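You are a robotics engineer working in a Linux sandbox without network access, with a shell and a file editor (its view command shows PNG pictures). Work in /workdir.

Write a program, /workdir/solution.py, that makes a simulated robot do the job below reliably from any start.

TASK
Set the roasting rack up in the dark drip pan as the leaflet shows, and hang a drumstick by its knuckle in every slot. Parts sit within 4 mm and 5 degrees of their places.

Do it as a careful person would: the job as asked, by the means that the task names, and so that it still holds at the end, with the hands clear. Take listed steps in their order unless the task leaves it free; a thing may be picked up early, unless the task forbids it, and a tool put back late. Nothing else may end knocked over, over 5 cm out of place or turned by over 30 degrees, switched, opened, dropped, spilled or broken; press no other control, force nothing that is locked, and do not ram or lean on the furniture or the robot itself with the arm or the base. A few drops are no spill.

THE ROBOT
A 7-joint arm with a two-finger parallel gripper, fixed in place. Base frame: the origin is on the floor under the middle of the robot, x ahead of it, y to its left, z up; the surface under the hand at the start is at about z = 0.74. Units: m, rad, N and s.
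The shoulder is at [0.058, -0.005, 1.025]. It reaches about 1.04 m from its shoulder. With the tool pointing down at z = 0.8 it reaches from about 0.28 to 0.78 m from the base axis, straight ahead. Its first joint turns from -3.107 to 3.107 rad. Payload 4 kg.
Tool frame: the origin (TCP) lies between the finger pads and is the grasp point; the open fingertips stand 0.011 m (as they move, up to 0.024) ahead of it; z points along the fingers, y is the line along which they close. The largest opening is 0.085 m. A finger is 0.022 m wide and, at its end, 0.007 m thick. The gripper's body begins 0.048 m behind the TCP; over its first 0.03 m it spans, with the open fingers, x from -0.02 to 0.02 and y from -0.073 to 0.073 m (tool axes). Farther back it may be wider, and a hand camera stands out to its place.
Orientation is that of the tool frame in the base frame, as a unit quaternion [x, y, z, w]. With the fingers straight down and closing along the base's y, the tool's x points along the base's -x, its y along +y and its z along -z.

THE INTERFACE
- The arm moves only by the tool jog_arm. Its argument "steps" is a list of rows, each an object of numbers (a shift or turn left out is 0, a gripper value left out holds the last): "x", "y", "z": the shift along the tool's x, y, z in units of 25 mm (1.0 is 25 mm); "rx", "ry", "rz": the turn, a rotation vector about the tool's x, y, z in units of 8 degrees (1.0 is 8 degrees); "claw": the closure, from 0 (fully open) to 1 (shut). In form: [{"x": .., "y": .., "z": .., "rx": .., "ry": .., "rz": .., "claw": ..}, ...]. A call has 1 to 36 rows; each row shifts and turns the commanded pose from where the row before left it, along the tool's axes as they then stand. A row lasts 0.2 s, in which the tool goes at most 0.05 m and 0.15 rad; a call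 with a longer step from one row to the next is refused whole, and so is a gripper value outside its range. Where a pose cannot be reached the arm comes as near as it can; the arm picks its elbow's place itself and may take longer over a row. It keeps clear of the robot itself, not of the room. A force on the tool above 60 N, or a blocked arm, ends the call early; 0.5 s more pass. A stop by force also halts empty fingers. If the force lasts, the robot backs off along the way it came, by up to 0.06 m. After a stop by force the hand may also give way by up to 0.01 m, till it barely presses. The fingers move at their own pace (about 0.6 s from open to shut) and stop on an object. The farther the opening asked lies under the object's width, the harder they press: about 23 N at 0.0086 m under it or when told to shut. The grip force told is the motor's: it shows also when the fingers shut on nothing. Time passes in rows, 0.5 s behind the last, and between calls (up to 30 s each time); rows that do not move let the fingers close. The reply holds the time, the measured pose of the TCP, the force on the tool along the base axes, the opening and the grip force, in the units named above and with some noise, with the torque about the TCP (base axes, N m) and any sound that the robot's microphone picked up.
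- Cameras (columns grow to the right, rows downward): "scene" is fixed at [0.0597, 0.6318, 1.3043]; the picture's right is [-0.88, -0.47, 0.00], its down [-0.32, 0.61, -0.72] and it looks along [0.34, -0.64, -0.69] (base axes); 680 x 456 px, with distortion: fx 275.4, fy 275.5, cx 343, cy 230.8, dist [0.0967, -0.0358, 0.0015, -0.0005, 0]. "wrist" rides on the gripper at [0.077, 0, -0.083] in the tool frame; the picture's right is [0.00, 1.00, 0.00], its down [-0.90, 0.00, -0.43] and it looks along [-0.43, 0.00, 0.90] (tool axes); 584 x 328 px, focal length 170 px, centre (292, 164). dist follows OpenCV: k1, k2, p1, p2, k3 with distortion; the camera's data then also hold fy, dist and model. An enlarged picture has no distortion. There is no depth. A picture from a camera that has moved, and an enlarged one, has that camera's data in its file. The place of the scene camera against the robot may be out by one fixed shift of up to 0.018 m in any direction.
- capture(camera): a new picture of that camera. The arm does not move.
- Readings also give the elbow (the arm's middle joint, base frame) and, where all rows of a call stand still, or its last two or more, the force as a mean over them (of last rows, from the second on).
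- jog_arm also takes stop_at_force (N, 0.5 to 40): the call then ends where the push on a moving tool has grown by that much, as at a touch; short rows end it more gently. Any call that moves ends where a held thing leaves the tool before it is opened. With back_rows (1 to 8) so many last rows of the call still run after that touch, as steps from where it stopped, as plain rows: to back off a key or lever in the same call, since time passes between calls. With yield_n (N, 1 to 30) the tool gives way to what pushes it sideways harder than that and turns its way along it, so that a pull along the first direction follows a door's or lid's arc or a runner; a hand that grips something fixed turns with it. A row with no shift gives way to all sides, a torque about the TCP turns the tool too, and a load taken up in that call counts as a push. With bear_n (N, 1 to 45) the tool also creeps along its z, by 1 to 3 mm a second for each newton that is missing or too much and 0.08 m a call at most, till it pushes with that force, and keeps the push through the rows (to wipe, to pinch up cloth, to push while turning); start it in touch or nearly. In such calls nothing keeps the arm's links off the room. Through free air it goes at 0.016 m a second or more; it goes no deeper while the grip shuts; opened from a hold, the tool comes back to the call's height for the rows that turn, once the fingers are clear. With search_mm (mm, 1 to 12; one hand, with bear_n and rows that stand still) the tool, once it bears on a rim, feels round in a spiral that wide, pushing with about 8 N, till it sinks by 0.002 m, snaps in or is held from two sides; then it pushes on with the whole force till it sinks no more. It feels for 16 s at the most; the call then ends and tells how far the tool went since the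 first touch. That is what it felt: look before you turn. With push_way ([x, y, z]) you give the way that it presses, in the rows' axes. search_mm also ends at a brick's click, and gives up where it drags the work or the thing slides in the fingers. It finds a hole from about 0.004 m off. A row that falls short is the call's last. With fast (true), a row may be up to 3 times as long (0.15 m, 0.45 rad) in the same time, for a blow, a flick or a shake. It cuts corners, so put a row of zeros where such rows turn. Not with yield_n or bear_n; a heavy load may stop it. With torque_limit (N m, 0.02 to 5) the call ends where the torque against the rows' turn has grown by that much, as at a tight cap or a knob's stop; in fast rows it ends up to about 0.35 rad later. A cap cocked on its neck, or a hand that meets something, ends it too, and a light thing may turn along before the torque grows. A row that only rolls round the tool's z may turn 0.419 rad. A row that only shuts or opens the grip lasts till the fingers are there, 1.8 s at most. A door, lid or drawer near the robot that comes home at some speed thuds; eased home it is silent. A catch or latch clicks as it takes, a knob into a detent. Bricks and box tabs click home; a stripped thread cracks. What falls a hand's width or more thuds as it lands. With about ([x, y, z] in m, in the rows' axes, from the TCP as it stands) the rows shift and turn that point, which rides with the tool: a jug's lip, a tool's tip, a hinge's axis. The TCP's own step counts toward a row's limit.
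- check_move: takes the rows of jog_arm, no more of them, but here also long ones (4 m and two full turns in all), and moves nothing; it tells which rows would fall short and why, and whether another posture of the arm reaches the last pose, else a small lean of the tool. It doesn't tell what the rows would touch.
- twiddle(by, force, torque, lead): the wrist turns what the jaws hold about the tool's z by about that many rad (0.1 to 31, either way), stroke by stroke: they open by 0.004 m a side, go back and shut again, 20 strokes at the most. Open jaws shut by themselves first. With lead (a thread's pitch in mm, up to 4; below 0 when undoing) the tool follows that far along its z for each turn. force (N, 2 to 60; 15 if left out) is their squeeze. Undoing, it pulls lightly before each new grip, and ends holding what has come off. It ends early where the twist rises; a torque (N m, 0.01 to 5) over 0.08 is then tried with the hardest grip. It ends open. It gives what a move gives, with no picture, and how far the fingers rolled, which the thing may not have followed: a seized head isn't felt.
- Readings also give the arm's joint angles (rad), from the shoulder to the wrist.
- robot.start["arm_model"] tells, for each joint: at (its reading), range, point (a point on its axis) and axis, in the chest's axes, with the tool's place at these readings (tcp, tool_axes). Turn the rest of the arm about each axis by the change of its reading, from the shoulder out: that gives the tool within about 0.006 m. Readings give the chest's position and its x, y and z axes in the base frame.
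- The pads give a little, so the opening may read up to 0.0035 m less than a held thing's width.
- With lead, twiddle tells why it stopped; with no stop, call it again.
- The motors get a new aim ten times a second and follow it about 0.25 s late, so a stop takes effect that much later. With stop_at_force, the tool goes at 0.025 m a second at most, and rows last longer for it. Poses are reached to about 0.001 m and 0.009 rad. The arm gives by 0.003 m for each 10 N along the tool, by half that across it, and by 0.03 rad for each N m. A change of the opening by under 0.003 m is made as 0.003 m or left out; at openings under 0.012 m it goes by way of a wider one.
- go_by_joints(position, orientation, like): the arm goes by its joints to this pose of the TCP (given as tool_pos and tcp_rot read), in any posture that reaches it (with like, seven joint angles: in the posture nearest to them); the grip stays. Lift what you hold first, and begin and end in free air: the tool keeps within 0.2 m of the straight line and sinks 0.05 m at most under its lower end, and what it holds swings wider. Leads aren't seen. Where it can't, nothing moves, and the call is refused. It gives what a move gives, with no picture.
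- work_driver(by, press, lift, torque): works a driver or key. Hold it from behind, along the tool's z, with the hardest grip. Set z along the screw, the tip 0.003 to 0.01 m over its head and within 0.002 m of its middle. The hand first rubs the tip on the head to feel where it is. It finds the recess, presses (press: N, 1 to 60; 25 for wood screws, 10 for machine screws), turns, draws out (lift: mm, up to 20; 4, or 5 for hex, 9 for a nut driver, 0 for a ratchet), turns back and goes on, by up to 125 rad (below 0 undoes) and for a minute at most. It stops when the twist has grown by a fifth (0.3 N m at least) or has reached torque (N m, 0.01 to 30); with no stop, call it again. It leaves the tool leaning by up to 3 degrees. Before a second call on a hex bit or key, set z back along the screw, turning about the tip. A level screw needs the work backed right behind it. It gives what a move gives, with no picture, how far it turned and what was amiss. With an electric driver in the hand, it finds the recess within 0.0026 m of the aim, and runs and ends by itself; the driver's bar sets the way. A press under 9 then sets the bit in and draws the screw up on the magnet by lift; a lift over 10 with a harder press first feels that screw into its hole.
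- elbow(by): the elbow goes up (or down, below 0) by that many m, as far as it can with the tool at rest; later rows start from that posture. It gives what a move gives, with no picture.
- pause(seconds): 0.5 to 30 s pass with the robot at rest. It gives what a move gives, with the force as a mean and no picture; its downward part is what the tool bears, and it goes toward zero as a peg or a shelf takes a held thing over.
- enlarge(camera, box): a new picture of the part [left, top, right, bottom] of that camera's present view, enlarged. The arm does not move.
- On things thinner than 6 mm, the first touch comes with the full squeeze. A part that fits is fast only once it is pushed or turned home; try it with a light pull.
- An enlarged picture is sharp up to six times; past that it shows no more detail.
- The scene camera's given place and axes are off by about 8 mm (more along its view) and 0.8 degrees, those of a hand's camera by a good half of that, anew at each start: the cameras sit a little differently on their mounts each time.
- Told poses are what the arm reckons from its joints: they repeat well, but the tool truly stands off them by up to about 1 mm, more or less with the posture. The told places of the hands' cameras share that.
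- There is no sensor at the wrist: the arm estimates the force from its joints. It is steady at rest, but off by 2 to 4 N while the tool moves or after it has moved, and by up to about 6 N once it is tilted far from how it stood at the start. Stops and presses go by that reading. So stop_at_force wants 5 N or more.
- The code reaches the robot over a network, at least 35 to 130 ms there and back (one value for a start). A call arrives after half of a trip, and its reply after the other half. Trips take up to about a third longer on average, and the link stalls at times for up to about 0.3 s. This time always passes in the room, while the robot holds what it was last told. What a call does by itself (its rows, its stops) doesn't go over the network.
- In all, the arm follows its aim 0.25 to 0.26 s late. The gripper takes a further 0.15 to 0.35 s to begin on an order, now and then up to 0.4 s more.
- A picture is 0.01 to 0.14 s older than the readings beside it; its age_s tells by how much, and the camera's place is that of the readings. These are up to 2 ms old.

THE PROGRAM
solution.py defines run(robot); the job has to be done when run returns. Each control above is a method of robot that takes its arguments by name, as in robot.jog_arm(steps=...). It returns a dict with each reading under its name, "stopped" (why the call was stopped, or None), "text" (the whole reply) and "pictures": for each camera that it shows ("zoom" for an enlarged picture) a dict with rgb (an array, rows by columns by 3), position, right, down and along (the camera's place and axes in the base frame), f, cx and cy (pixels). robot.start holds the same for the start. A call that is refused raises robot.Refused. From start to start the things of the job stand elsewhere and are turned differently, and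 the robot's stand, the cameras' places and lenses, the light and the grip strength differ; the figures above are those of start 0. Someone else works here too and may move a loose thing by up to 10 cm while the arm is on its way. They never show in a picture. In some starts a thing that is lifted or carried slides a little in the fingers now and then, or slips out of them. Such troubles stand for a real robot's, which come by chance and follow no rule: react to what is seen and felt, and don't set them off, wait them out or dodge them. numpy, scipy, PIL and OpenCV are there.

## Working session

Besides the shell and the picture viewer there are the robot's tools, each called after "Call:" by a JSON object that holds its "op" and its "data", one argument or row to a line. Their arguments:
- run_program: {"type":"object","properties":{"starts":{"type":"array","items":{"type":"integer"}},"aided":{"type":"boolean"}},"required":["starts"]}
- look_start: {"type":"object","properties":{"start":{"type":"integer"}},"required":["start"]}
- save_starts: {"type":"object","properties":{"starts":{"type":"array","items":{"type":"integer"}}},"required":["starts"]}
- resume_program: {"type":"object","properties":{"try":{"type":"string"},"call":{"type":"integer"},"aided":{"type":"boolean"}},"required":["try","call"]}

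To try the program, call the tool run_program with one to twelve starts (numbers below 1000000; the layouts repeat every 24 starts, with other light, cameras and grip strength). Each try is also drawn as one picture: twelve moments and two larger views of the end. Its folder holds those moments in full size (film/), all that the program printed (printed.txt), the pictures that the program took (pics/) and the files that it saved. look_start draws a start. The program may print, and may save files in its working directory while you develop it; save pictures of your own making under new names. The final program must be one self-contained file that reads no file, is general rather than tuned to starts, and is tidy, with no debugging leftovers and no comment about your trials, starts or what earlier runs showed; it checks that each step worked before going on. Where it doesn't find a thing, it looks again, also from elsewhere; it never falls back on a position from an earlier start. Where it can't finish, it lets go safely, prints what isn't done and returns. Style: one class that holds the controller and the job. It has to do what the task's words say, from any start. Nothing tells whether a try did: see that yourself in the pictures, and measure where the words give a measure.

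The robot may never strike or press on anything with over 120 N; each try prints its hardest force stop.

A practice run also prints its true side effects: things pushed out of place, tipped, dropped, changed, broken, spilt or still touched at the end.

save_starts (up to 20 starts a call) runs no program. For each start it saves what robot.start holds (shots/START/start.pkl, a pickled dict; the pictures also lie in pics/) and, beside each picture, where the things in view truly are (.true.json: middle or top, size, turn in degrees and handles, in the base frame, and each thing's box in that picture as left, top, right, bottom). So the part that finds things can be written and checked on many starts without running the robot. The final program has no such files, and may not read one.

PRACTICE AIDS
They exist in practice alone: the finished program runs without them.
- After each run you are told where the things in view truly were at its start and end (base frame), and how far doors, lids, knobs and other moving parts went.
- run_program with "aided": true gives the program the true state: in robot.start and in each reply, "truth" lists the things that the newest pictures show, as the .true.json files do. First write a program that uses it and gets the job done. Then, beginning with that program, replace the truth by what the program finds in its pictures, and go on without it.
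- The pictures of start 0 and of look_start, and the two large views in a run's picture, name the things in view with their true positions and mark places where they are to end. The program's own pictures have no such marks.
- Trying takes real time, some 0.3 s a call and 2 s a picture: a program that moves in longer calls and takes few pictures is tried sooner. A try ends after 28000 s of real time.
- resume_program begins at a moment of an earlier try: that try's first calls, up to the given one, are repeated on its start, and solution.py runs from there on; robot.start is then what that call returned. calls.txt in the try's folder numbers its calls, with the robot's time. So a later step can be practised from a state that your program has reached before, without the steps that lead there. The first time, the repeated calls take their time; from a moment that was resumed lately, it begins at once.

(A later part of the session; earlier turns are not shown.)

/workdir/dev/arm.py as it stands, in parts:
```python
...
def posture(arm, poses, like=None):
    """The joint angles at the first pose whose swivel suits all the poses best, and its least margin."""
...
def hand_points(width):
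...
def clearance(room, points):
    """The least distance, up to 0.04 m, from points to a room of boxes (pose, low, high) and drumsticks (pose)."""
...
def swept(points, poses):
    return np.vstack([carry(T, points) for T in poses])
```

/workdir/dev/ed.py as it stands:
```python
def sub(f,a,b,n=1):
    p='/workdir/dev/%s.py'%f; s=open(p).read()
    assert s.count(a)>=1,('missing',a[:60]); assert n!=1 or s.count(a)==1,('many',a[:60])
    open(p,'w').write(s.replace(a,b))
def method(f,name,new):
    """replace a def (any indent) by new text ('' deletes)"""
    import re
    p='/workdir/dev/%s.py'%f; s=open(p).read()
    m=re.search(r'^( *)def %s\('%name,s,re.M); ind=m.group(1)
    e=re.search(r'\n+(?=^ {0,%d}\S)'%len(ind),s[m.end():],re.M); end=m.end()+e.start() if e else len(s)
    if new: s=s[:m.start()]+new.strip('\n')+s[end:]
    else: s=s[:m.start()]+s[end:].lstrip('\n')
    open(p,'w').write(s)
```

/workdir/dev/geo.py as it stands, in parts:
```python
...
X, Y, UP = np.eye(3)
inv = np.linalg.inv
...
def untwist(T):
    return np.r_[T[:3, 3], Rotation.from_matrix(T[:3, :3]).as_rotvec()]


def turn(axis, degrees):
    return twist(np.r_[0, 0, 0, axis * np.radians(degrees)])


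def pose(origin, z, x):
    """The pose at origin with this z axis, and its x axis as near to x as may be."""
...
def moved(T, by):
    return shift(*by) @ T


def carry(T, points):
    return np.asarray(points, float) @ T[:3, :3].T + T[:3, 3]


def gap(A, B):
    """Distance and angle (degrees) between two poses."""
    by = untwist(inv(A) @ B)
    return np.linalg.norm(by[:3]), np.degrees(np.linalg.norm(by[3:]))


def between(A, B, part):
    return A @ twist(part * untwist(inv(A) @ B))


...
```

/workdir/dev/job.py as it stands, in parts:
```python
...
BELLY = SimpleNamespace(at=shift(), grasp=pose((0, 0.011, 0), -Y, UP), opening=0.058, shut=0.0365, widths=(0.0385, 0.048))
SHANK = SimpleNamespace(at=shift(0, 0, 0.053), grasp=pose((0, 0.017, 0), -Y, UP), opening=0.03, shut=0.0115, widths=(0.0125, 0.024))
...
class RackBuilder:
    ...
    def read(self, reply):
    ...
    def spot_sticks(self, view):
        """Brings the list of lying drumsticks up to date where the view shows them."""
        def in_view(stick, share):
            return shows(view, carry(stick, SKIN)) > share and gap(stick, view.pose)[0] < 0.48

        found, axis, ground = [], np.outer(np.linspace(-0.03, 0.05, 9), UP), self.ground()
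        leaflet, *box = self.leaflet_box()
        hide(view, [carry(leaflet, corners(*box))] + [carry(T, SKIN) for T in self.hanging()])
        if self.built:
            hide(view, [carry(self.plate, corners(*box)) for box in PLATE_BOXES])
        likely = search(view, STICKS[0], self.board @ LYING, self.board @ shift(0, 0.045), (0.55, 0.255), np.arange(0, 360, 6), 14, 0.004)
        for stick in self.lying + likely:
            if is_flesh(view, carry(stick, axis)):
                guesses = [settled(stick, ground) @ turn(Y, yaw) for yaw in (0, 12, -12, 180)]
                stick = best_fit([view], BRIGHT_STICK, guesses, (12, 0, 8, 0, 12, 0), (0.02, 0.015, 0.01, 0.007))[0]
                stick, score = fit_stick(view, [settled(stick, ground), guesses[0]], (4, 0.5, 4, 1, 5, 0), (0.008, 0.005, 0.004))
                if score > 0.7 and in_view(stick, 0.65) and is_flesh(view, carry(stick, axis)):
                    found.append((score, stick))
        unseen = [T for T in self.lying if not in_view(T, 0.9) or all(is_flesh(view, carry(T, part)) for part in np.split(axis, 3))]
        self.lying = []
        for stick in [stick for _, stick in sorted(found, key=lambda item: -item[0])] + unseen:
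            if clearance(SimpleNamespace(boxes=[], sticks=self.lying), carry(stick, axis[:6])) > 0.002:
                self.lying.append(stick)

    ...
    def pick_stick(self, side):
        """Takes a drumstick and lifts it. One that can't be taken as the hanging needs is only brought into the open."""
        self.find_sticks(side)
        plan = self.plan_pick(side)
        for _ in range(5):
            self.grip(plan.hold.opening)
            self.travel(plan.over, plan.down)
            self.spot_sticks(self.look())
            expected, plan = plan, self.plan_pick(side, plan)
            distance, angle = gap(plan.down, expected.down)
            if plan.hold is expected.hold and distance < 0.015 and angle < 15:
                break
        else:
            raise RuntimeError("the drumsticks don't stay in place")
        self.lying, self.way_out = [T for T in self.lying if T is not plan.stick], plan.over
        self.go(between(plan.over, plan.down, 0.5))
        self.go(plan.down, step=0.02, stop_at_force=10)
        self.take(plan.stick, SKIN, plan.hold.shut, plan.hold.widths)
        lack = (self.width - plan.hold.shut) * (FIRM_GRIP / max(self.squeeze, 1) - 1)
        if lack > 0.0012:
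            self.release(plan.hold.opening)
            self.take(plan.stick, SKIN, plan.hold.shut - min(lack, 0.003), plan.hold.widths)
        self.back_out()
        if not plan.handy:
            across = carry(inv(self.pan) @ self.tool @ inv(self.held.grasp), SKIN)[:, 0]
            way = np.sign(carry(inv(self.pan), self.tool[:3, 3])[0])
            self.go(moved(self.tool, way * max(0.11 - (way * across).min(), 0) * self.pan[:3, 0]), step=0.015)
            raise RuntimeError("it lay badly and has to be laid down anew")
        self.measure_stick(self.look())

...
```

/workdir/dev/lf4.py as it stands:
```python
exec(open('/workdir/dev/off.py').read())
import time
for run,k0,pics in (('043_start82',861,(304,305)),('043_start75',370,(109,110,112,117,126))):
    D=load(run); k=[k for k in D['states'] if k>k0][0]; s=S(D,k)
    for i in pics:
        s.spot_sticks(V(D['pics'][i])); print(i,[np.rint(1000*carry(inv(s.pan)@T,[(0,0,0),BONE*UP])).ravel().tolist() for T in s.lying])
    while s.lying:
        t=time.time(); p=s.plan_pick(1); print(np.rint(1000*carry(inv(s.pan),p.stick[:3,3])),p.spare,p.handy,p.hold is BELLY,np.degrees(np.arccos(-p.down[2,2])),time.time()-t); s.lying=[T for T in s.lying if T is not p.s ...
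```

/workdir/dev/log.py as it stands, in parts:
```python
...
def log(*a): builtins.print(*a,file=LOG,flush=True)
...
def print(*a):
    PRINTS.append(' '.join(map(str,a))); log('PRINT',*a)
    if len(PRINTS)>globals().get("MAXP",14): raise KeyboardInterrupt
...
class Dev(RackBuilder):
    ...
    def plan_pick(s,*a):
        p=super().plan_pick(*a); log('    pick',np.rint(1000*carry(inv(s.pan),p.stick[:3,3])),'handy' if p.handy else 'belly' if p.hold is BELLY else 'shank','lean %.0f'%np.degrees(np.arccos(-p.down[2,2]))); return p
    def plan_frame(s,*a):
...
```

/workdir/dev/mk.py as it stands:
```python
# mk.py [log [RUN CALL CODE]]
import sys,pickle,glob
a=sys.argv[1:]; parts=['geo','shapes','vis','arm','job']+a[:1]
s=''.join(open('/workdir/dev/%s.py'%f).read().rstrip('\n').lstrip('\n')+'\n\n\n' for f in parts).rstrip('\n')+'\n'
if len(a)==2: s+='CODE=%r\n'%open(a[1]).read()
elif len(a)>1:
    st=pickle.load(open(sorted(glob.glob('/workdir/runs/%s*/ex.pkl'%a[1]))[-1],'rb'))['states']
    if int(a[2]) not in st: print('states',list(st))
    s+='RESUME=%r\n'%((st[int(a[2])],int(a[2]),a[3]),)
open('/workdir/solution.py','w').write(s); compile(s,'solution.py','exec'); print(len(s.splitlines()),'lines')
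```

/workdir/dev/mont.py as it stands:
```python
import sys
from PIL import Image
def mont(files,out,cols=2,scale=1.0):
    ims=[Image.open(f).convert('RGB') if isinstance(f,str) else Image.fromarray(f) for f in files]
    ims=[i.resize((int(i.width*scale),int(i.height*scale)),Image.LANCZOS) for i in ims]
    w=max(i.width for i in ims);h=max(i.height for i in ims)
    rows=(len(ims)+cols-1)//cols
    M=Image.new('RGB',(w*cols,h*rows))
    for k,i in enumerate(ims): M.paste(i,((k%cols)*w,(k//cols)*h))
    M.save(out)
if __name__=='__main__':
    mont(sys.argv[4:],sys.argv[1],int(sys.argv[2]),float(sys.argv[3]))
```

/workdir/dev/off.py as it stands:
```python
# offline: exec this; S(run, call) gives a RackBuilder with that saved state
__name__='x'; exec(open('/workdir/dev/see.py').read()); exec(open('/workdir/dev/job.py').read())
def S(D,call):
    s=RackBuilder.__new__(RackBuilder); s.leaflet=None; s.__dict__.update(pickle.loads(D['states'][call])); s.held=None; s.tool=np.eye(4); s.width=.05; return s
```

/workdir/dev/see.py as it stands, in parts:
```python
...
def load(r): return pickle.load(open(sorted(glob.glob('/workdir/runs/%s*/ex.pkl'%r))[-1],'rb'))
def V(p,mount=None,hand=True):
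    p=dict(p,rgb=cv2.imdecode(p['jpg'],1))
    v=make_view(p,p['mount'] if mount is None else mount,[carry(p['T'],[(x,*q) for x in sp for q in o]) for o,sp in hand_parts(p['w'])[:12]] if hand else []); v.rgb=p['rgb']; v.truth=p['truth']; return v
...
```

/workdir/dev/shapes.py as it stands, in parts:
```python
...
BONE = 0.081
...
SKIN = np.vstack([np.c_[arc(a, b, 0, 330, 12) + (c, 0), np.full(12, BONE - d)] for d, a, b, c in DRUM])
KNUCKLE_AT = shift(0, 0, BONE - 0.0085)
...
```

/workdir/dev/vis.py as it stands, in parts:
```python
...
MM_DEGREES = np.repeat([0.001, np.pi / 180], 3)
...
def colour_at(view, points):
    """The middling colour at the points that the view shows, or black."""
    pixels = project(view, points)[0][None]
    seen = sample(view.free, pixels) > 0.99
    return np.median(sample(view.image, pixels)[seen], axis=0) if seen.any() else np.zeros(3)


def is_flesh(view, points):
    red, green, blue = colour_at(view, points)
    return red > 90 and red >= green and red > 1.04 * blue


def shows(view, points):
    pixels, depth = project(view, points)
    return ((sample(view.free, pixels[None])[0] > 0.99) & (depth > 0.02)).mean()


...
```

```bash
cd /workdir && grep -v "KNUCKLE\|knuckles\|follow_plate\|nudge\|pinch\|set_knuckle" runs/044_start107/log.txt | sed -n '/^hang/,$p' | cut -c1-130 | sed -n '11,21p;230,330p' | grep -v "fit \|inhand\|plan tilt"; grep -c PRINT runs/044_start107/log.txt
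```

```text
recover [] t=263 call=129
    MOVED chicken drumstick [0.569, 0.478, 0.777] -20.0 91
hang [-1.0, 0.084] t=283 call=144
    sticks 39 8 true 8 [0, 0, 0, 38, 1, 2, 2, 2]
    pick [-56.  96.  26.] shank lean 39
    sticks 40 8 true 8 [0, 0, 0, 39, 1, 2, 2, 2]
    pick [-55.  95.  27.] shank lean 41
    sticks 41 9 true 8 [0, 0, 0, 38, 1, 2, 2, 2]
    pick [-209.   35.   20.] handy lean 9
    sticks 42 9 true 8 [0, 0, 0, 38, 1, 2, 2, 2]
    pick [-210.   35.   20.] handy lean 10
recover [] t=1105 call=634
    MOVED chicken drumstick [0.729, 0.264, 0.77] -132.0 96
hang [-1.0, 0.028] t=1107 call=644
hang [-1.0, -0.028] t=1107 call=644
hang [-1.0, -0.084] t=1107 call=644
hang [1.0, 0.084] t=1118 call=653
    pick [214.  33.  20.] handy lean 14
    sticks 251 6 true 5 [38, 0, 1, 0, 1]
    pick [214.  31.  20.] shank lean 9
    sticks 252 6 true 5 [38, 0, 1, 0, 1]
    pick [214.  31.  20.] shank lean 9
    took w 17.6 F 18.5
PRINT Trouble with a drumstick: it lay badly and has to be laid down anew
recover [] t=1144 call=664
put_down [] t=1144 call=664
hang [1.0, 0.084] t=1180 call=685
    pick [220.  77.  20.] handy lean 14
    sticks 262 5 true 5 [38, 1, 1, 171, 2]
    pick [219.  76.  20.] handy lean 15
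    took w 42.4 F 17.9
    took w 41.9 F 24.1
hang [1.0, 0.028] t=1244 call=723
    pick [208. -39.  20.] handy lean 14
    sticks 270 4 true 4 [38, 0, 1, 171]
    pick [208. -38.  20.] handy lean 14
    took w 43.2 F 19.3
hang [1.0, -0.028] t=1303 call=759
    pick [ 216. -110.   20.] handy lean 14
    sticks 278 3 true 3 [38, 0, 171]
    pick [ 216. -109.   20.] handy lean 14
    took w 43.2 F 18.7
hang [1.0, -0.084] t=1384 call=806
PRINT Trouble with a drumstick: no drumstick is in reach
recover [] t=1384 call=806
hang [1.0, -0.084] t=1393 call=816
    sticks 298 1 true 2 [172, 0]
    sticks 299 1 true 2 [172, 0]
    sticks 300 2 true 2 [39, 0]
    pick [-55.  95.  25.] shank lean 41
    sticks 301 2 true 2 [38, 0]
    pick [-55.  96.  26.] shank lean 25
    sticks 302 2 true 2 [39, 0]
    pick [-214.   30.   20.] handy lean 14
    sticks 303 2 true 2 [39, 0]
    pick [-214.   31.   20.] handy lean 14
    took w 43.2 F 19.0
centre_plate [] t=1506 call=881
    plate off [ 0.3  1.4  1.2  0.1  0.1 -0.1]
hang [-1.0, 0.084] t=1535 call=900
    pick [-54.  96.  24.] shank lean 40
    sticks 330 1 true 1 [40]
    pick [-53.  96.  24.] shank lean 40
    took w 15.2 F 10.6
    took w 14.7 F 17.6
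PRINT Trouble with a drumstick: it lay badly and has to be laid down anew
recover [] t=1562 call=913
put_down [] t=1562 call=913
    STOP 1576.3 stopped in row 6: the force on the tool changed by as much as was asked; the commanded pose now lies on the row's 
    MOVED chicken drumstick [0.271, 0.486, 0.771] -156.0 97
hang [-1.0, 0.084] t=1590 call=931
    sticks 340 1 true 1 [38]
    pick [-301.  -93.   20.] handy lean 10
    sticks 341 1 true 1 [39]
    pick [-301.  -93.   20.] handy lean 10
    took w 40.8 F 14.5
    took w 40.3 F 18.2
23
```

```bash
cd /workdir && python dev/see.py 044_start107 2 1.3 39 40 41 301 302 330
```

```text
(no output)
```

View /workdir/m1.png

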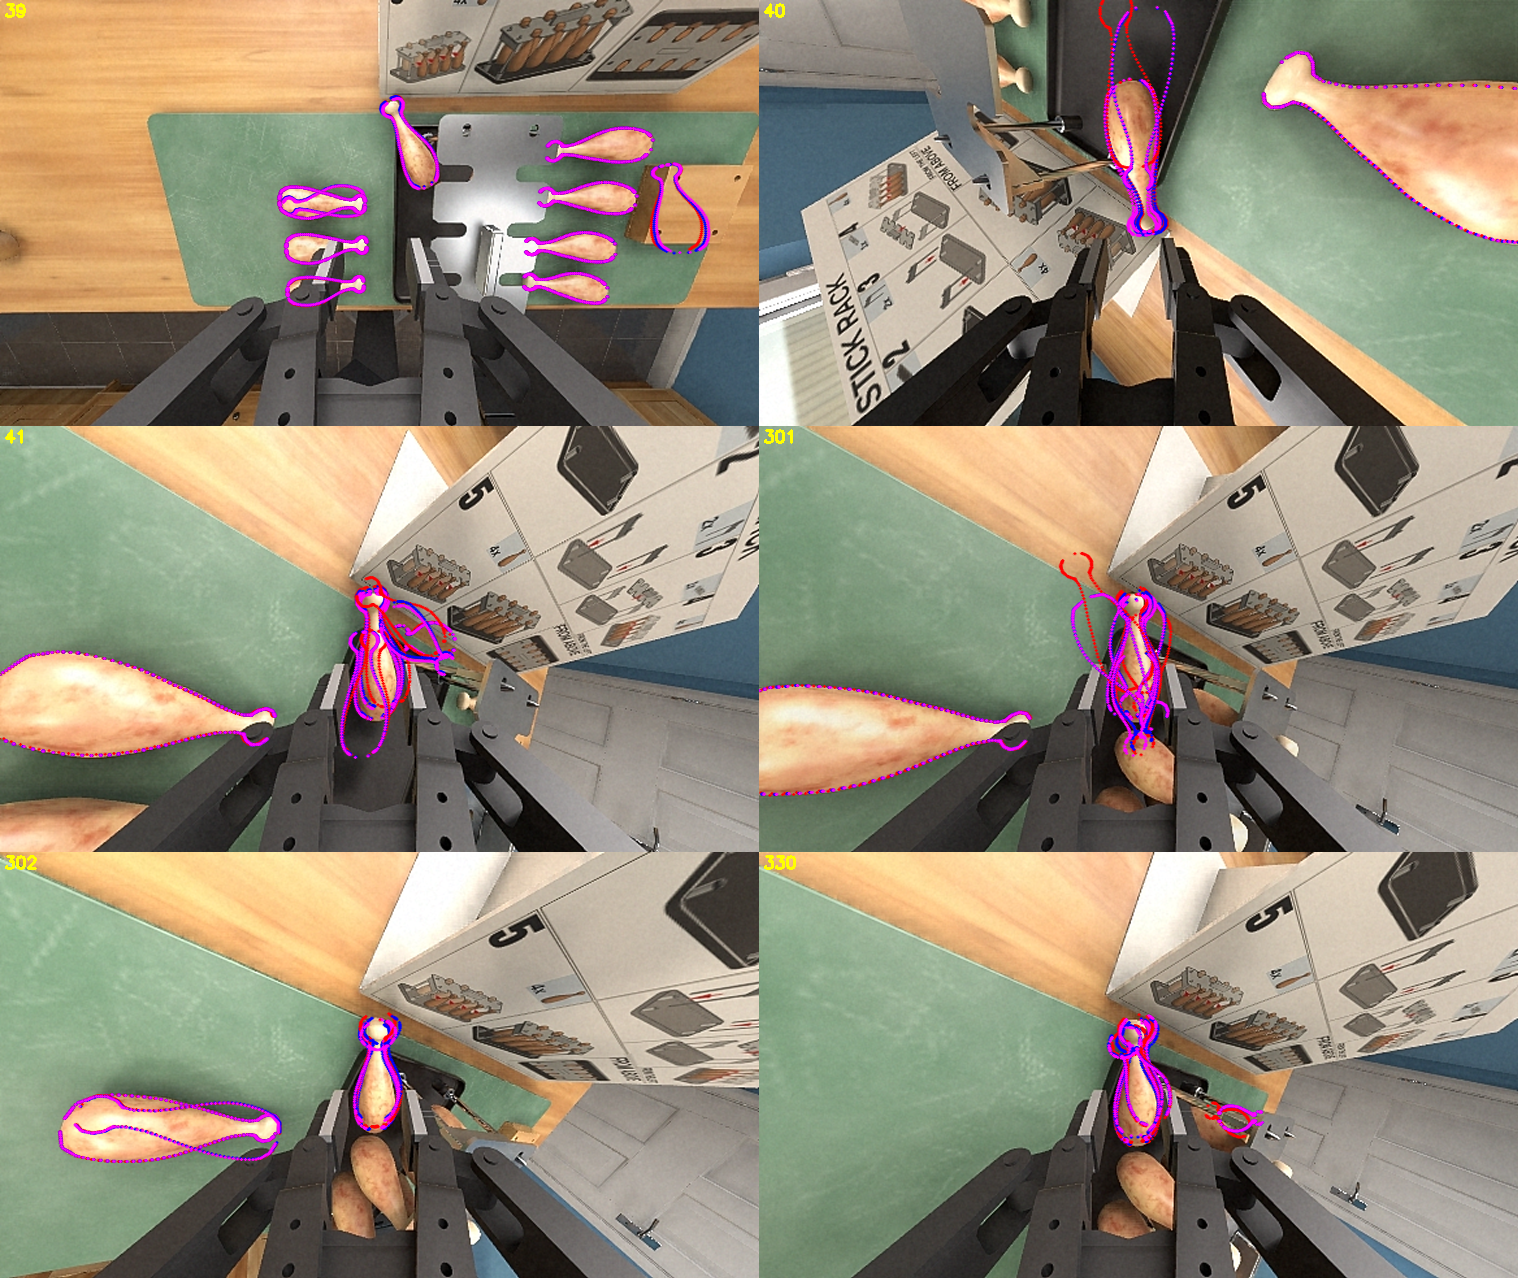

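```bash
cd /workdir && python - <<'EOF'
import sys
sys.path.insert(0,'/workdir/dev')
from ed import *
sub('job','''            expected, plan = plan, self.plan_pick(side, plan)
            distance, angle = gap(plan.down, expected.down)
            if plan.hold is expected.hold and distance < 0.015 and angle < 15:
                break
''','''            same = [self.reach_for(stick, *plan.how) for stick in self.lying if np.less(gap(stick, plan.stick), (0.015, 15)).all()]
            if same and same[0].spare > min(plan.spare, 0) - 0.0015:
                plan = same[0]
                break
            plan = self.plan_pick(side)
''')
method('job','plan_pick','''
    def plan_pick(self, side):
        """Which drumstick to take next, and how: if there is room, by its belly with the camera over its knuckle."""
        def rank(choice):
            stick, handy = choice
            (x, y, _), knuckle = carry(inv(self.pan) @ stick, ((0, 0, 0), BONE * UP))
            in_the_way = abs(x) < 0.16 or abs(knuckle[0]) < 0.1
            return not in_the_way, not handy, x * side < 0, -y

        ways = {True: ([BELLY], (0, 10, -10), [0], (8, 4, 0) if side > 0 else (4, 0)),
                False: ((BELLY, SHANK), (0, 12, -12, 25, -25, 40, -40), (0, 180), (0, -15, 15, -30, 30, -45, 40))}
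        plans = []
        for stick, handy in sorted(itertools.product(self.lying, ways), key=rank):
            for how in itertools.product(*ways[handy]):
                plans.append(self.reach_for(stick, handy, *how))
                if plans[-1].spare > 0:
                    return plans[-1]
            best = max(plans, key=lambda plan: plan.spare)
            if not handy and best.spare > -0.004:
                return best
        self.lying = []
        raise RuntimeError("no drumstick is in reach")

    def reach_for(self, stick, *how):
        """The plan to take a drumstick in one way, with the room and reach that it has to spare."""
        handy, hold, roll, flip, pitch = how
        down = stick @ hold.at @ turn(UP, roll) @ turn(Y, flip) @ turn(X, pitch) @ hold.grasp
        over, hand = moved(down, 0.08 * (UP if handy else -down[:3, 2])), hand_points(hold.opening)
        room, way = self.room(without=stick), [between(over, down, part) for part in (0, 0.35, 0.7, 1)]
        spare = min(clearance(room, swept(hand, way)) - 0.001, clearance(room, swept(hand[hand[:, 2] < -0.03], way)) - 0.008,
                    (posture(self.arm, [over, down])[1] - 0.1) / 12)
        return SimpleNamespace(stick=stick, how=how, handy=handy, hold=hold, over=over, down=down, spare=spare)
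''')
sub('job',"carry(stick, axis[:6])) > 0.002:","carry(stick, [*axis[:6], KNUCKLE_AT[:3, 3]])) > 0.002:")
sub('log',"'lean %.0f'%np.degrees(np.arccos(-p.down[2,2]))); return p","'lean %.0f spare %.1f'%(np.degrees(np.arccos(-p.down[2,2])),p.spare*1000)); return p")
EOF
sed -i "s/(('043_start82',861,(304,305)),/(('044_start107',130,(39,40,41)),('043_start82',861,(304,305)),/" dev/lf4.py; python dev/lf4.py; grep -v "KNUCKLE\|knuckles\|follow_plate\|nudge\|pinch\|set_knuckle" runs/044_start105/log.txt | grep -B12 -A3 "fell short\|slid in" | cut -c1-140;  grep -v "KNUCKLE\|knuckles\|follow_plate\|nudge\|pinch\|set_knuckle" runs/044_start106/log.txt | grep -B18 -A3 "fell short\|slid in" | cut -c1-140
```

```text
39 [[-210.0, 34.0, 20.0, -129.0, 29.0, 11.0], [-208.0, -39.0, 19.0, -127.0, -37.0, 11.0], [210.0, -38.0, 20.0, 129.0, -40.0, 11.0], [217.0, 40.0, 20.0, 136.0, 41.0, 11.0], [215.0, 113.0, 20.0, 135.0, 107.0, 11.0], [-56.0, 96.0, 26.0, -94.0, 165.0, 42.0], [-213.0, -113.0, 20.0, -133.0, -107.0, 12.0], [215.0, -109.0, 20.0, 135.0, -103.0, 10.0]]
40 [[-209.0, 35.0, 20.0, -129.0, 28.0, 13.0], [-55.0, 95.0, 27.0, -104.0, 157.0, 47.0], [-208.0, -39.0, 19.0, -127.0, -37.0, 11.0], [210.0, -38.0, 20.0, 129.0, -40.0, 11.0], [217.0, 40.0, 20.0, 136.0, 41.0, 11.0], [215.0, 113.0, 20.0, 135.0, 107.0, 11.0], [-213.0, -113.0, 20.0, -133.0, -107.0, 12.0], [215.0, -109.0, 20.0, 135.0, -103.0, 10.0]]
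41 [[-56.0, 96.0, 26.0, -100.0, 164.0, 36.0], [12.0, 160.0, 23.0, -63.0, 137.0, 41.0], [-209.0, 35.0, 20.0, -129.0, 28.0, 13.0], [-208.0, -39.0, 19.0, -127.0, -37.0, 11.0], [210.0, -38.0, 20.0, 129.0, -40.0, 11.0], [217.0, 40.0, 20.0, 136.0, 41.0, 11.0], [215.0, 113.0, 20.0, 135.0, 107.0, 11.0], [-213.0, -113.0, 20.0, -133.0, -107.0, 12.0], [215.0, -109.0, 20.0, 135.0, -103.0, 10.0]]
[215. 113.  20.] 0.0024090367971911783 True True 17.24460881980439 7.684270858764648
[217.  40.  20.] 0.008686731189201047 True True 14.23751827089918 6.966427564620972
[210. -38.  20.] 0.005939646772484476 True True 14.317499351285798 6.632989406585693
[ 215. -109.   20.] 0.008294441612036407 True True 14.493545183294907 6.291978597640991
[-209.   35.   20.] 0.007802543101978338 True True 13.339129815259849 6.2318925857543945
[-208.  -39.   19.] 0.008256129344580199 True True 13.840845420784555 5.9539453983306885
[-213. -113.   20.] 0.00845391854708033 True True 13.284317672064276 5.716488838195801
    pick [-180.  115.   20.] handy lean 6
    sticks 49 8 true 8 [0, 0, 0, 6, 0, 2, 1, 1]
    pick [-180.  115.   20.] handy lean 6
    took w 40.3 F 20.1
    fit 50 STICK measure_stick 0.78 [  7.   -6.9  -0.3   6.2 -17.5   2.7] 
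    inhand [-0.  -6.1 -0.9  7.2  0.8 -0.5]
    plan tilt 10 roll 1 m 0.31
    fit 51 STICK measure_stick 0.93 [ 3.8 -3.8  0.1 -4.8  5.  66.4] 
    inhand [ 0.2 -3.9 -0.6 -1.9 -0.5 -0.3]
    plan tilt 13 roll 1 m 0.36
    fit 52 STICK measure_stick 0.63 [ 2.6 -9.4 -1.5  8.5 29.  60.1] 
    inhand [-0.5 -7.8 -2.1 14.1  0.3 -0.4]
PRINT Trouble with a drumstick: it slid in the fingers
recover [] t=344 call=166
put_down [] t=345 call=167
hang [-1.0, 0.084] t=369 call=184
--
    sticks 80 7 true 7 [2, 1, 1, 1, 0, 0, 0]
    sticks 81 7 true 7 [2, 1, 1, 0, 0, 0, 0]
    pick [-208.   33.   20.] handy lean 11
    sticks 82 7 true 7 [0, 0, 0, 0, 0, 0, 0]
    pick [-210.   34.   21.] handy lean 10
    took w 42.2 F 32.1
    fit 83 STICK measure_stick 0.97 [ 0.9 -0.1  0.3  0.5 -0.1  0.9] 
    inhand [ 0.8 -2.  -0.  -3.7 -0.6  0.8]
    plan tilt 10 roll -20 m 0.39
    fit 84 STICK measure_stick 0.95 [ 0.5 -0.7  0.4 -1.4 -2.7  1.1] 
    inhand [ 0.  -2.4 -0.5 -4.3 -0.1  0.9]
    plan tilt 10 roll -20 m 0.39
PRINT Trouble with a drumstick: the arm fell short
recover [] t=500 call=246
put_down [] t=500 call=246
hang [-1.0, 0.084] t=528 call=263
    pick [212. 111.  20.] handy lean 15
    sticks 126 4 true 4 [2, 1, 0, 0]
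    pick [214. 111.  20.] handy lean 14
    took w 43.2 F 19.8
    fit 127 STICK measure_stick 0.90 [ 1.1  0.3 -0.2  0.2 -0.6 -0. ] 
    inhand [ 0.2 -0.5 -0.3 -7.8 -0.  -0.1]
    plan tilt 10 roll -40 m 0.46
    DROP at [118.  79. 137.] lean 75
PRINT Trouble with a drumstick: (drop)
recover [] t=786 call=435
    MOVED chicken drumstick [0.682, 0.216, 0.779] -144.0 81
hang [1.0, 0.084] t=790 call=446
    sticks 137 4 true 4 [2, 0, 1, 2]
    pick [117.  93.  23.] belly lean 10
    sticks 138 4 true 4 [2, 1, 1, 1]
    pick [117.  93.  24.] belly lean 10
    took w 42.3 F 14.8
    took w 42.1 F 24.7
PRINT Trouble with a drumstick: the arm fell short
recover [] t=819 call=458
put_down [] t=819 call=458
hang [1.0, 0.084] t=836 call=472Traceback (most recent call last):
  File "/workdir/dev/lf4.py", line 8, in <module>
    t=time.time(); p=s.plan_pick(1); print(np.rint(1000*carry(inv(s.pan),p.stick[:3,3])),p.spare,p.handy,p.hold is BELLY,np.degrees(np.arccos(-p.down[2,2])),time.time()-t); s.lying=[T for T in s.lying if T is not p.stick]
                     ~~~~~~~~~~~^^^
  File "<string>", line 806, in plan_pick
RuntimeError: no drumstick is in reach
```

```bash
cd /workdir && sed -n 240,248p runs/044_start105/calls.txt | cut -c1-250; sed -n 455,460p runs/044_start106/calls.txt | cut -c1-250; sed -n 305,311p runs/044_start107/calls.txt | cut -c1-250; grep -l "fell short" runs/0[23]*/log.txt runs/04*/log.txt; python dev/see.py 044_start105 2 1.3 84 85 044_start107:41 
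```

```text
240 488.4 s jog_arm
241 488.5 s capture
242 492.5 s go_by_joints
243 494.7 s go_by_joints
244 497.4 s go_by_joints
245 497.6 s capture
246 499.9 s jog_arm
247 503.1 s go_by_joints
248 505.9 s go_by_joints
455 816.9 s jog_arm
456 818.7 s jog_arm
457 820.8 s go_by_joints
458 823.7 s jog_arm
459 824.9 s jog_arm
460 826.4 s jog_arm
305 618.8 s go_by_joints
306 621.7 s go_by_joints
307 622.7 s go_by_joints
308 622.8 s capture
309 626.3 s jog_arm
310 628.5 s go_by_joints
311 631.2 s go_by_joints
runs/021_start0/log.txt
runs/021_start3/log.txt
runs/021_start4/log.txt
runs/021_start5/log.txt
runs/022_start0/log.txt
runs/022_start3/log.txt
runs/022_start4/log.txt
runs/041_start104/log.txt
runs/044_start105/log.txt
runs/044_start106/log.txt
runs/044_start107/log.txt
```

```bash
cd /workdir && cat >> dev/log.py <<'EOF'
_go=Dev.go
def go(s,*w,**k):
    q=s.joints; T=s.tool
    try: _go(s,*w,**k)
    except RuntimeError as e:
        log('    SHORT',sys._getframe(1).f_code.co_name,'asked',untwist(inv(T)@w[-1])/MM_DEGREES,'left',untwist(inv(s.tool)@w[-1])/MM_DEGREES,np.round(q,2).tolist(),np.round(s.joints,2).tolist(),s.robot.last['text'][:600].replace('\n',' ')); raise
Dev.go=go
EOF
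python dev/mk.py log 044_start107 295 "s.hang(-1,-0.028)"
```

```text
1646 lines
```

Call:
{"op": "resume_program", "data": {
  "try": "044_start107",
  "call": 295,
  "aided": true
}}

```text
start 107: the program ran to its end; ended at 663 s after 37 calls; force stops 0; side effects: none; picture: runs/045_start107/film.png
truly, at the start (base frame, m): dark drip pan middle [0.535, 0.353, 0.767], turned -45.0 degrees; steel leg frame middle [0.773, 0.096, 0.824], turned -45.0 degrees; steel leg frame middle [0.83, 0.152, 0.824], turned -45.0 degrees; slotted steel plate middle [0.246, 0.668, 0.764], turned -71.0 degrees; chicken drumstick middle [0.32, 0.412, 0.77], turned 48.0 degrees; chicken drumstick middle [0.375, 0.46, 0.77], turned 45.0 degrees; chicken drumstick middle [0.425, 0.511, 0.77], turned 40.0 degrees; chicken drumstick middle [0.484, 0.564, 0.77], turned 44.0 degrees; chicken drumstick middle [0.596, 0.136, 0.77], turned -140.0 degrees; chicken drumstick middle [0.639, 0.191, 0.77], turned -134.0 degrees; chicken drumstick middle [0.7, 0.241, 0.77], turned -136.0 degrees; chicken drumstick middle [0.75, 0.292, 0.77], turned -131.0 degrees; green cutting board middle [0.535, 0.353, 0.746], turned -45.0 degrees
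truly, at the end (base frame, m): dark drip pan middle [0.534, 0.352, 0.767], turned -45.0 degrees; steel leg frame middle [0.621, 0.437, 0.822], turned -45.0 degrees; steel leg frame middle [0.447, 0.266, 0.822], turned -45.0 degrees; slotted steel plate middle [0.536, 0.353, 0.89], turned -45.0 degrees; chicken drumstick middle [0.492, 0.359, 0.834], turned -46.0 degrees; chicken drumstick middle [0.531, 0.399, 0.834], turned -45.0 degrees; chicken drumstick middle [0.421, 0.387, 0.777], turned 34.0 degrees; chicken drumstick middle [0.569, 0.478, 0.777], turned -20.0 degrees; chicken drumstick middle [0.596, 0.136, 0.77], turned -140.0 degrees; chicken drumstick middle [0.639, 0.191, 0.77], turned -134.0 degrees; chicken drumstick middle [0.7, 0.241, 0.77], turned -136.0 degrees; chicken drumstick middle [0.75, 0.292, 0.77], turned -131.0 degrees; green cutting board middle [0.535, 0.353, 0.746], turned -45.0 degrees; drumstick rack leaflet middle [0.805, 0.476, 0.873], turned -44.0 degrees
```

View /workdir/m1.png

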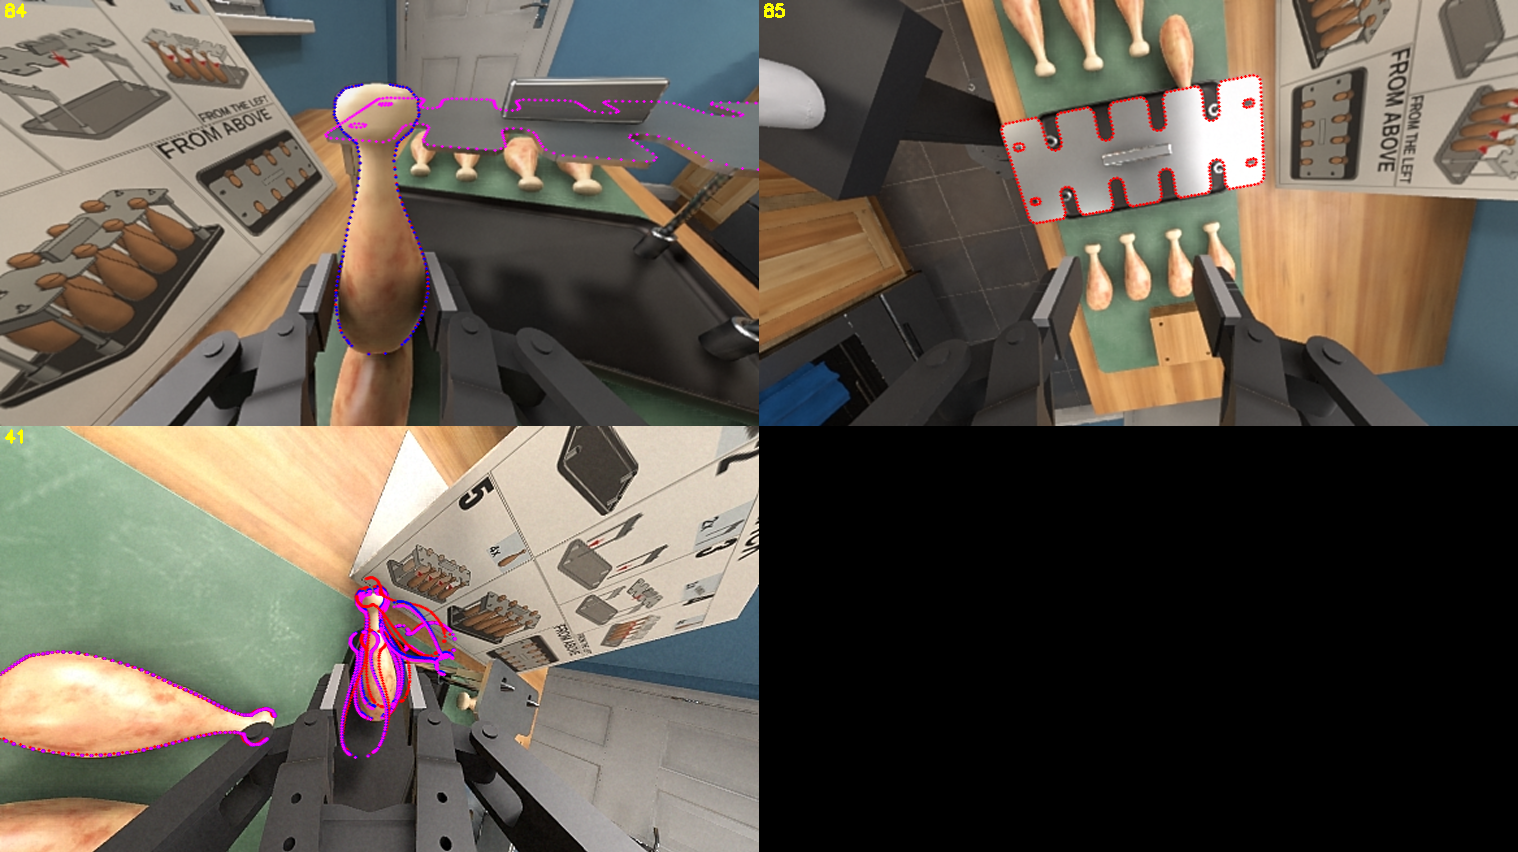

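```bash
cd /workdir && grep -v "KNUCKLE\|knuckles\|follow_plate\|nudge\|pinch\|set_knuckle" runs/044_start105/log.txt | grep -B32 -A8 "fell short" | cut -c1-140; grep SHORT runs/045_start107/log.txt; python dev/see.py 044_start105 2 1.3 74 75 76 77
```

```text
put_down [] t=345 call=167
hang [-1.0, 0.084] t=369 call=184
    sticks 62 8 true 8 [2, 1, 1, 7, 0, 2, 1, 1]
    pick [-210.  112.   20.] handy lean 10
    sticks 63 8 true 8 [0, 0, 0, 7, 0, 2, 1, 1]
    pick [-210.  111.   20.] handy lean 10
    took w 40.0 F 20.4
    fit 64 STICK measure_stick 0.63 [  8.7  -5.8  -2.1   8.9 -19.    3.5] 
    inhand [ 0.8 -6.5 -3.5  6.  -0.9 -0.1]
    plan tilt 10 roll 0 m 0.32
    DROP at [-124.   81.   82.] lean 84
PRINT Trouble with a drumstick: (drop)
recover [] t=405 call=199
hang [-1.0, 0.084] t=423 call=215
    sticks 74 7 true 7 [0, 0, 0, 0, 2, 1, 1]
    sticks 75 7 true 7 [1, 0, 1, 0, 2, 1, 1]
    sticks 76 7 true 7 [1, 0, 1, 0, 0, 0, 0]
    sticks 77 7 true 7 [1, 0, 0, 0, 1, 1, 1]
    sticks 78 7 true 7 [2, 1, 1, 0, 1, 1, 1]
    sticks 79 7 true 7 [2, 1, 1, 1, 0, 0, 0]
    sticks 80 7 true 7 [2, 1, 1, 1, 0, 0, 0]
    sticks 81 7 true 7 [2, 1, 1, 0, 0, 0, 0]
    pick [-208.   33.   20.] handy lean 11
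    sticks 82 7 true 7 [0, 0, 0, 0, 0, 0, 0]
    pick [-210.   34.   21.] handy lean 10
    took w 42.2 F 32.1
    fit 83 STICK measure_stick 0.97 [ 0.9 -0.1  0.3  0.5 -0.1  0.9] 
    inhand [ 0.8 -2.  -0.  -3.7 -0.6  0.8]
    plan tilt 10 roll -20 m 0.39
    fit 84 STICK measure_stick 0.95 [ 0.5 -0.7  0.4 -1.4 -2.7  1.1] 
    inhand [ 0.  -2.4 -0.5 -4.3 -0.1  0.9]
    plan tilt 10 roll -20 m 0.39
PRINT Trouble with a drumstick: the arm fell short
recover [] t=500 call=246
put_down [] t=500 call=246
hang [-1.0, 0.084] t=528 call=263
    sticks 94 7 true 8 [1, 1, 1, 106, 0, 0, 0, 0]
    sticks 95 8 true 8 [1, 0, 0, 6, 0, 0, 0, 0]
    pick [-125.   81.   23.] belly lean 24
    sticks 96 8 true 8 [2, 0, 0, 5, 0, 0, 0, 0]
    pick [-124.   81.   22.] belly lean 21
```

View /workdir/m1.png

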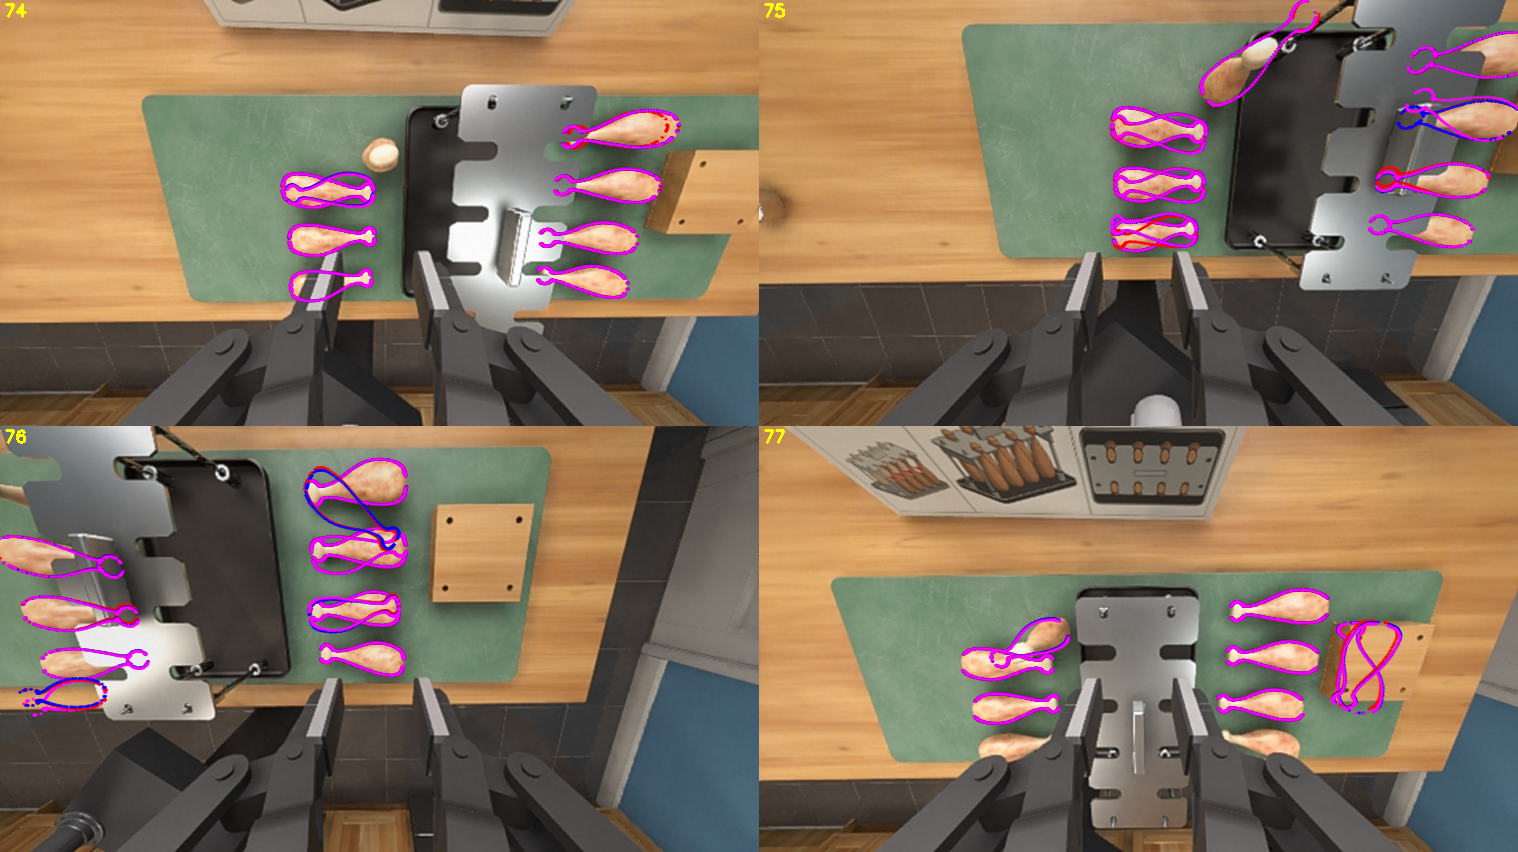

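```bash
cd /workdir && cat > dev/lf5.py <<'EOF'
exec(open('/workdir/dev/off.py').read())
import glob
# scores of accepted-level stick fits (spot_sticks), true vs false
F=[];Tr=[]
for r in sorted(glob.glob('/workdir/runs/04[34]_*')):
    D=load(r.split('/')[-1]); P=D['pics']
    for k,n,T,sc in D['fits']:
        p=P[k]
        if n!='STICK' or sc<=.7 or p['who'] not in('views','pick_stick','survey'): continue
        ts=[t for j in range(max(0,k-3),min(len(P),k+4)) for t in P[j]['truth'] or [] if t['name']=='chicken drumstick']
        c=carry(T,(0,0,BONE-.0615)); d=min([np.linalg.norm(c-t['centre']) for t in ts]+[1])
        if d<.02: Tr.append(sc); continue
        v=V(p); ax=np.outer(np.linspace(-.03,.05,9),UP)
        if shows(v,carry(T,SKIN))>.65 and is_flesh(v,carry(T,ax)) and gap(T,v.pose)[0]<.48:
            print(r[-11:],k,p['who'],'%.2f d%.0f'%(sc,d*1000),'shows %.2f'%shows(v,carry(T,SKIN)),'elev %.0f'%np.degrees(np.arcsin((v.pose[2,3]-T[2,3])/gap(T,v.pose)[0])),[is_flesh(v,carry(T,a)) for a in np.split(ax,3)],colour_at(v,carry(T,ax)).round())
print(np.percentile(Tr,[1,5,10,25,50]),len(Tr))
EOF
python dev/lf5.py | tail -40
```

```text
043_start75 1152 views 0.75 d21 shows 0.76 elev 54 [np.True_, np.True_, np.True_] [254. 218. 172.]
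043_start75 1170 views 0.71 d20 shows 0.80 elev 54 [np.True_, np.True_, np.True_] [254. 237. 181.]
043_start75 1170 views 0.71 d21 shows 0.81 elev 54 [np.True_, np.True_, np.True_] [254. 232. 180.]
043_start75 1170 views 0.71 d21 shows 0.80 elev 54 [np.True_, np.True_, np.True_] [254. 235. 184.]
043_start75 1217 views 0.71 d20 shows 0.83 elev 54 [np.True_, np.True_, np.True_] [254. 242. 188.]
043_start75 1217 views 0.72 d21 shows 0.83 elev 54 [np.True_, np.True_, np.True_] [254. 240. 188.]
043_start75 1248 views 0.71 d21 shows 0.82 elev 54 [np.True_, np.True_, np.True_] [254. 222. 169.]
043_start75 1257 views 0.72 d21 shows 0.83 elev 54 [np.True_, np.True_, np.True_] [254. 234. 179.]
043_start75 1266 views 0.74 d21 shows 0.78 elev 54 [np.True_, np.True_, np.True_] [254. 225. 176.]
043_start75 1266 views 0.74 d21 shows 0.78 elev 54 [np.True_, np.True_, np.True_] [254. 226. 175.]
043_start75 1275 views 0.72 d21 shows 0.80 elev 54 [np.True_, np.True_, np.True_] [254. 238. 185.]
043_start75 1275 views 0.73 d21 shows 0.80 elev 54 [np.True_, np.True_, np.True_] [254. 240. 193.]
043_start75 1275 views 0.71 d21 shows 0.80 elev 54 [np.True_, np.True_, np.True_] [254. 238. 185.]
043_start75 1275 views 0.72 d21 shows 0.80 elev 54 [np.True_, np.True_, np.True_] [254. 239. 193.]
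043_start82 201 views 0.82 d112 shows 0.76 elev 51 [np.True_, np.True_, np.True_] [228. 171. 113.]
043_start82 201 views 0.81 d107 shows 0.82 elev 51 [np.True_, np.True_, np.True_] [229. 173. 114.]
043_start82 201 views 0.79 d106 shows 0.87 elev 51 [np.True_, np.True_, np.True_] [229. 172. 111.]
043_start82 286 views 0.71 d115 shows 0.93 elev 52 [np.True_, np.True_, np.True_] [225. 170. 110.]
44_start103 70 views 0.72 d204 shows 1.00 elev 51 [np.True_, np.True_, np.True_] [197. 148.  96.]
44_start103 70 views 0.72 d204 shows 1.00 elev 51 [np.True_, np.True_, np.True_] [197. 148.  96.]
44_start103 102 views 0.73 d204 shows 1.00 elev 51 [np.True_, np.True_, np.True_] [193. 146.  94.]
44_start103 121 views 0.74 d147 shows 1.00 elev 51 [np.True_, np.True_, np.True_] [195. 149.  96.]
44_start103 180 views 0.78 d118 shows 1.00 elev 51 [np.True_, np.True_, np.True_] [207. 157. 103.]
44_start103 233 views 0.75 d118 shows 1.00 elev 51 [np.True_, np.True_, np.True_] [192. 145.  95.]
44_start103 234 views 0.74 d110 shows 0.77 elev 52 [np.True_, np.True_, np.True_] [206. 158. 108.]
44_start103 274 views 0.75 d118 shows 1.00 elev 51 [np.True_, np.True_, np.True_] [185. 139.  90.]
44_start105 37 pick_stick 0.81 d57 shows 1.00 elev 29 [np.True_, np.True_, np.True_] [252. 208. 164.]
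44_start105 37 pick_stick 0.80 d57 shows 1.00 elev 29 [np.True_, np.True_, np.True_] [252. 208. 165.]
44_start105 63 pick_stick 0.75 d56 shows 1.00 elev 30 [np.True_, np.True_, np.True_] [239. 196. 152.]
44_start105 75 views 0.71 d44 shows 0.97 elev 63 [np.True_, np.True_, np.True_] [170. 122.  74.]
44_start107 41 pick_stick 0.70 d72 shows 1.00 elev 38 [np.True_, np.True_, np.False_] [138. 100.  63.]
44_start107 41 pick_stick 0.71 d73 shows 1.00 elev 38 [np.True_, np.True_, np.False_] [138.  99.  62.]
44_start107 301 pick_stick 0.88 d20 shows 0.95 elev 46 [np.True_, np.True_, np.True_] [227. 165. 117.]
44_start107 301 pick_stick 0.88 d55 shows 0.97 elev 44 [np.True_, np.True_, np.False_] [200. 143.  98.]
44_start107 301 pick_stick 0.72 d55 shows 0.97 elev 44 [np.True_, np.True_, np.True_] [201. 145.  99.]
44_start107 301 pick_stick 0.84 d55 shows 0.97 elev 45 [np.True_, np.True_, np.False_] [178. 121.  83.]
44_start107 330 pick_stick 0.87 d207 shows 1.00 elev 18 [np.True_, np.True_, np.True_] [131. 116.  94.]
44_start107 330 pick_stick 0.90 d207 shows 1.00 elev 18 [np.True_, np.True_, np.True_] [131. 116.  94.]
44_start107 341 pick_stick 0.76 d92 shows 0.72 elev 62 [np.True_, np.True_, np.True_] [148. 132.  96.]
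[0.71 0.74 0.82 0.89 0.97] 20216
```

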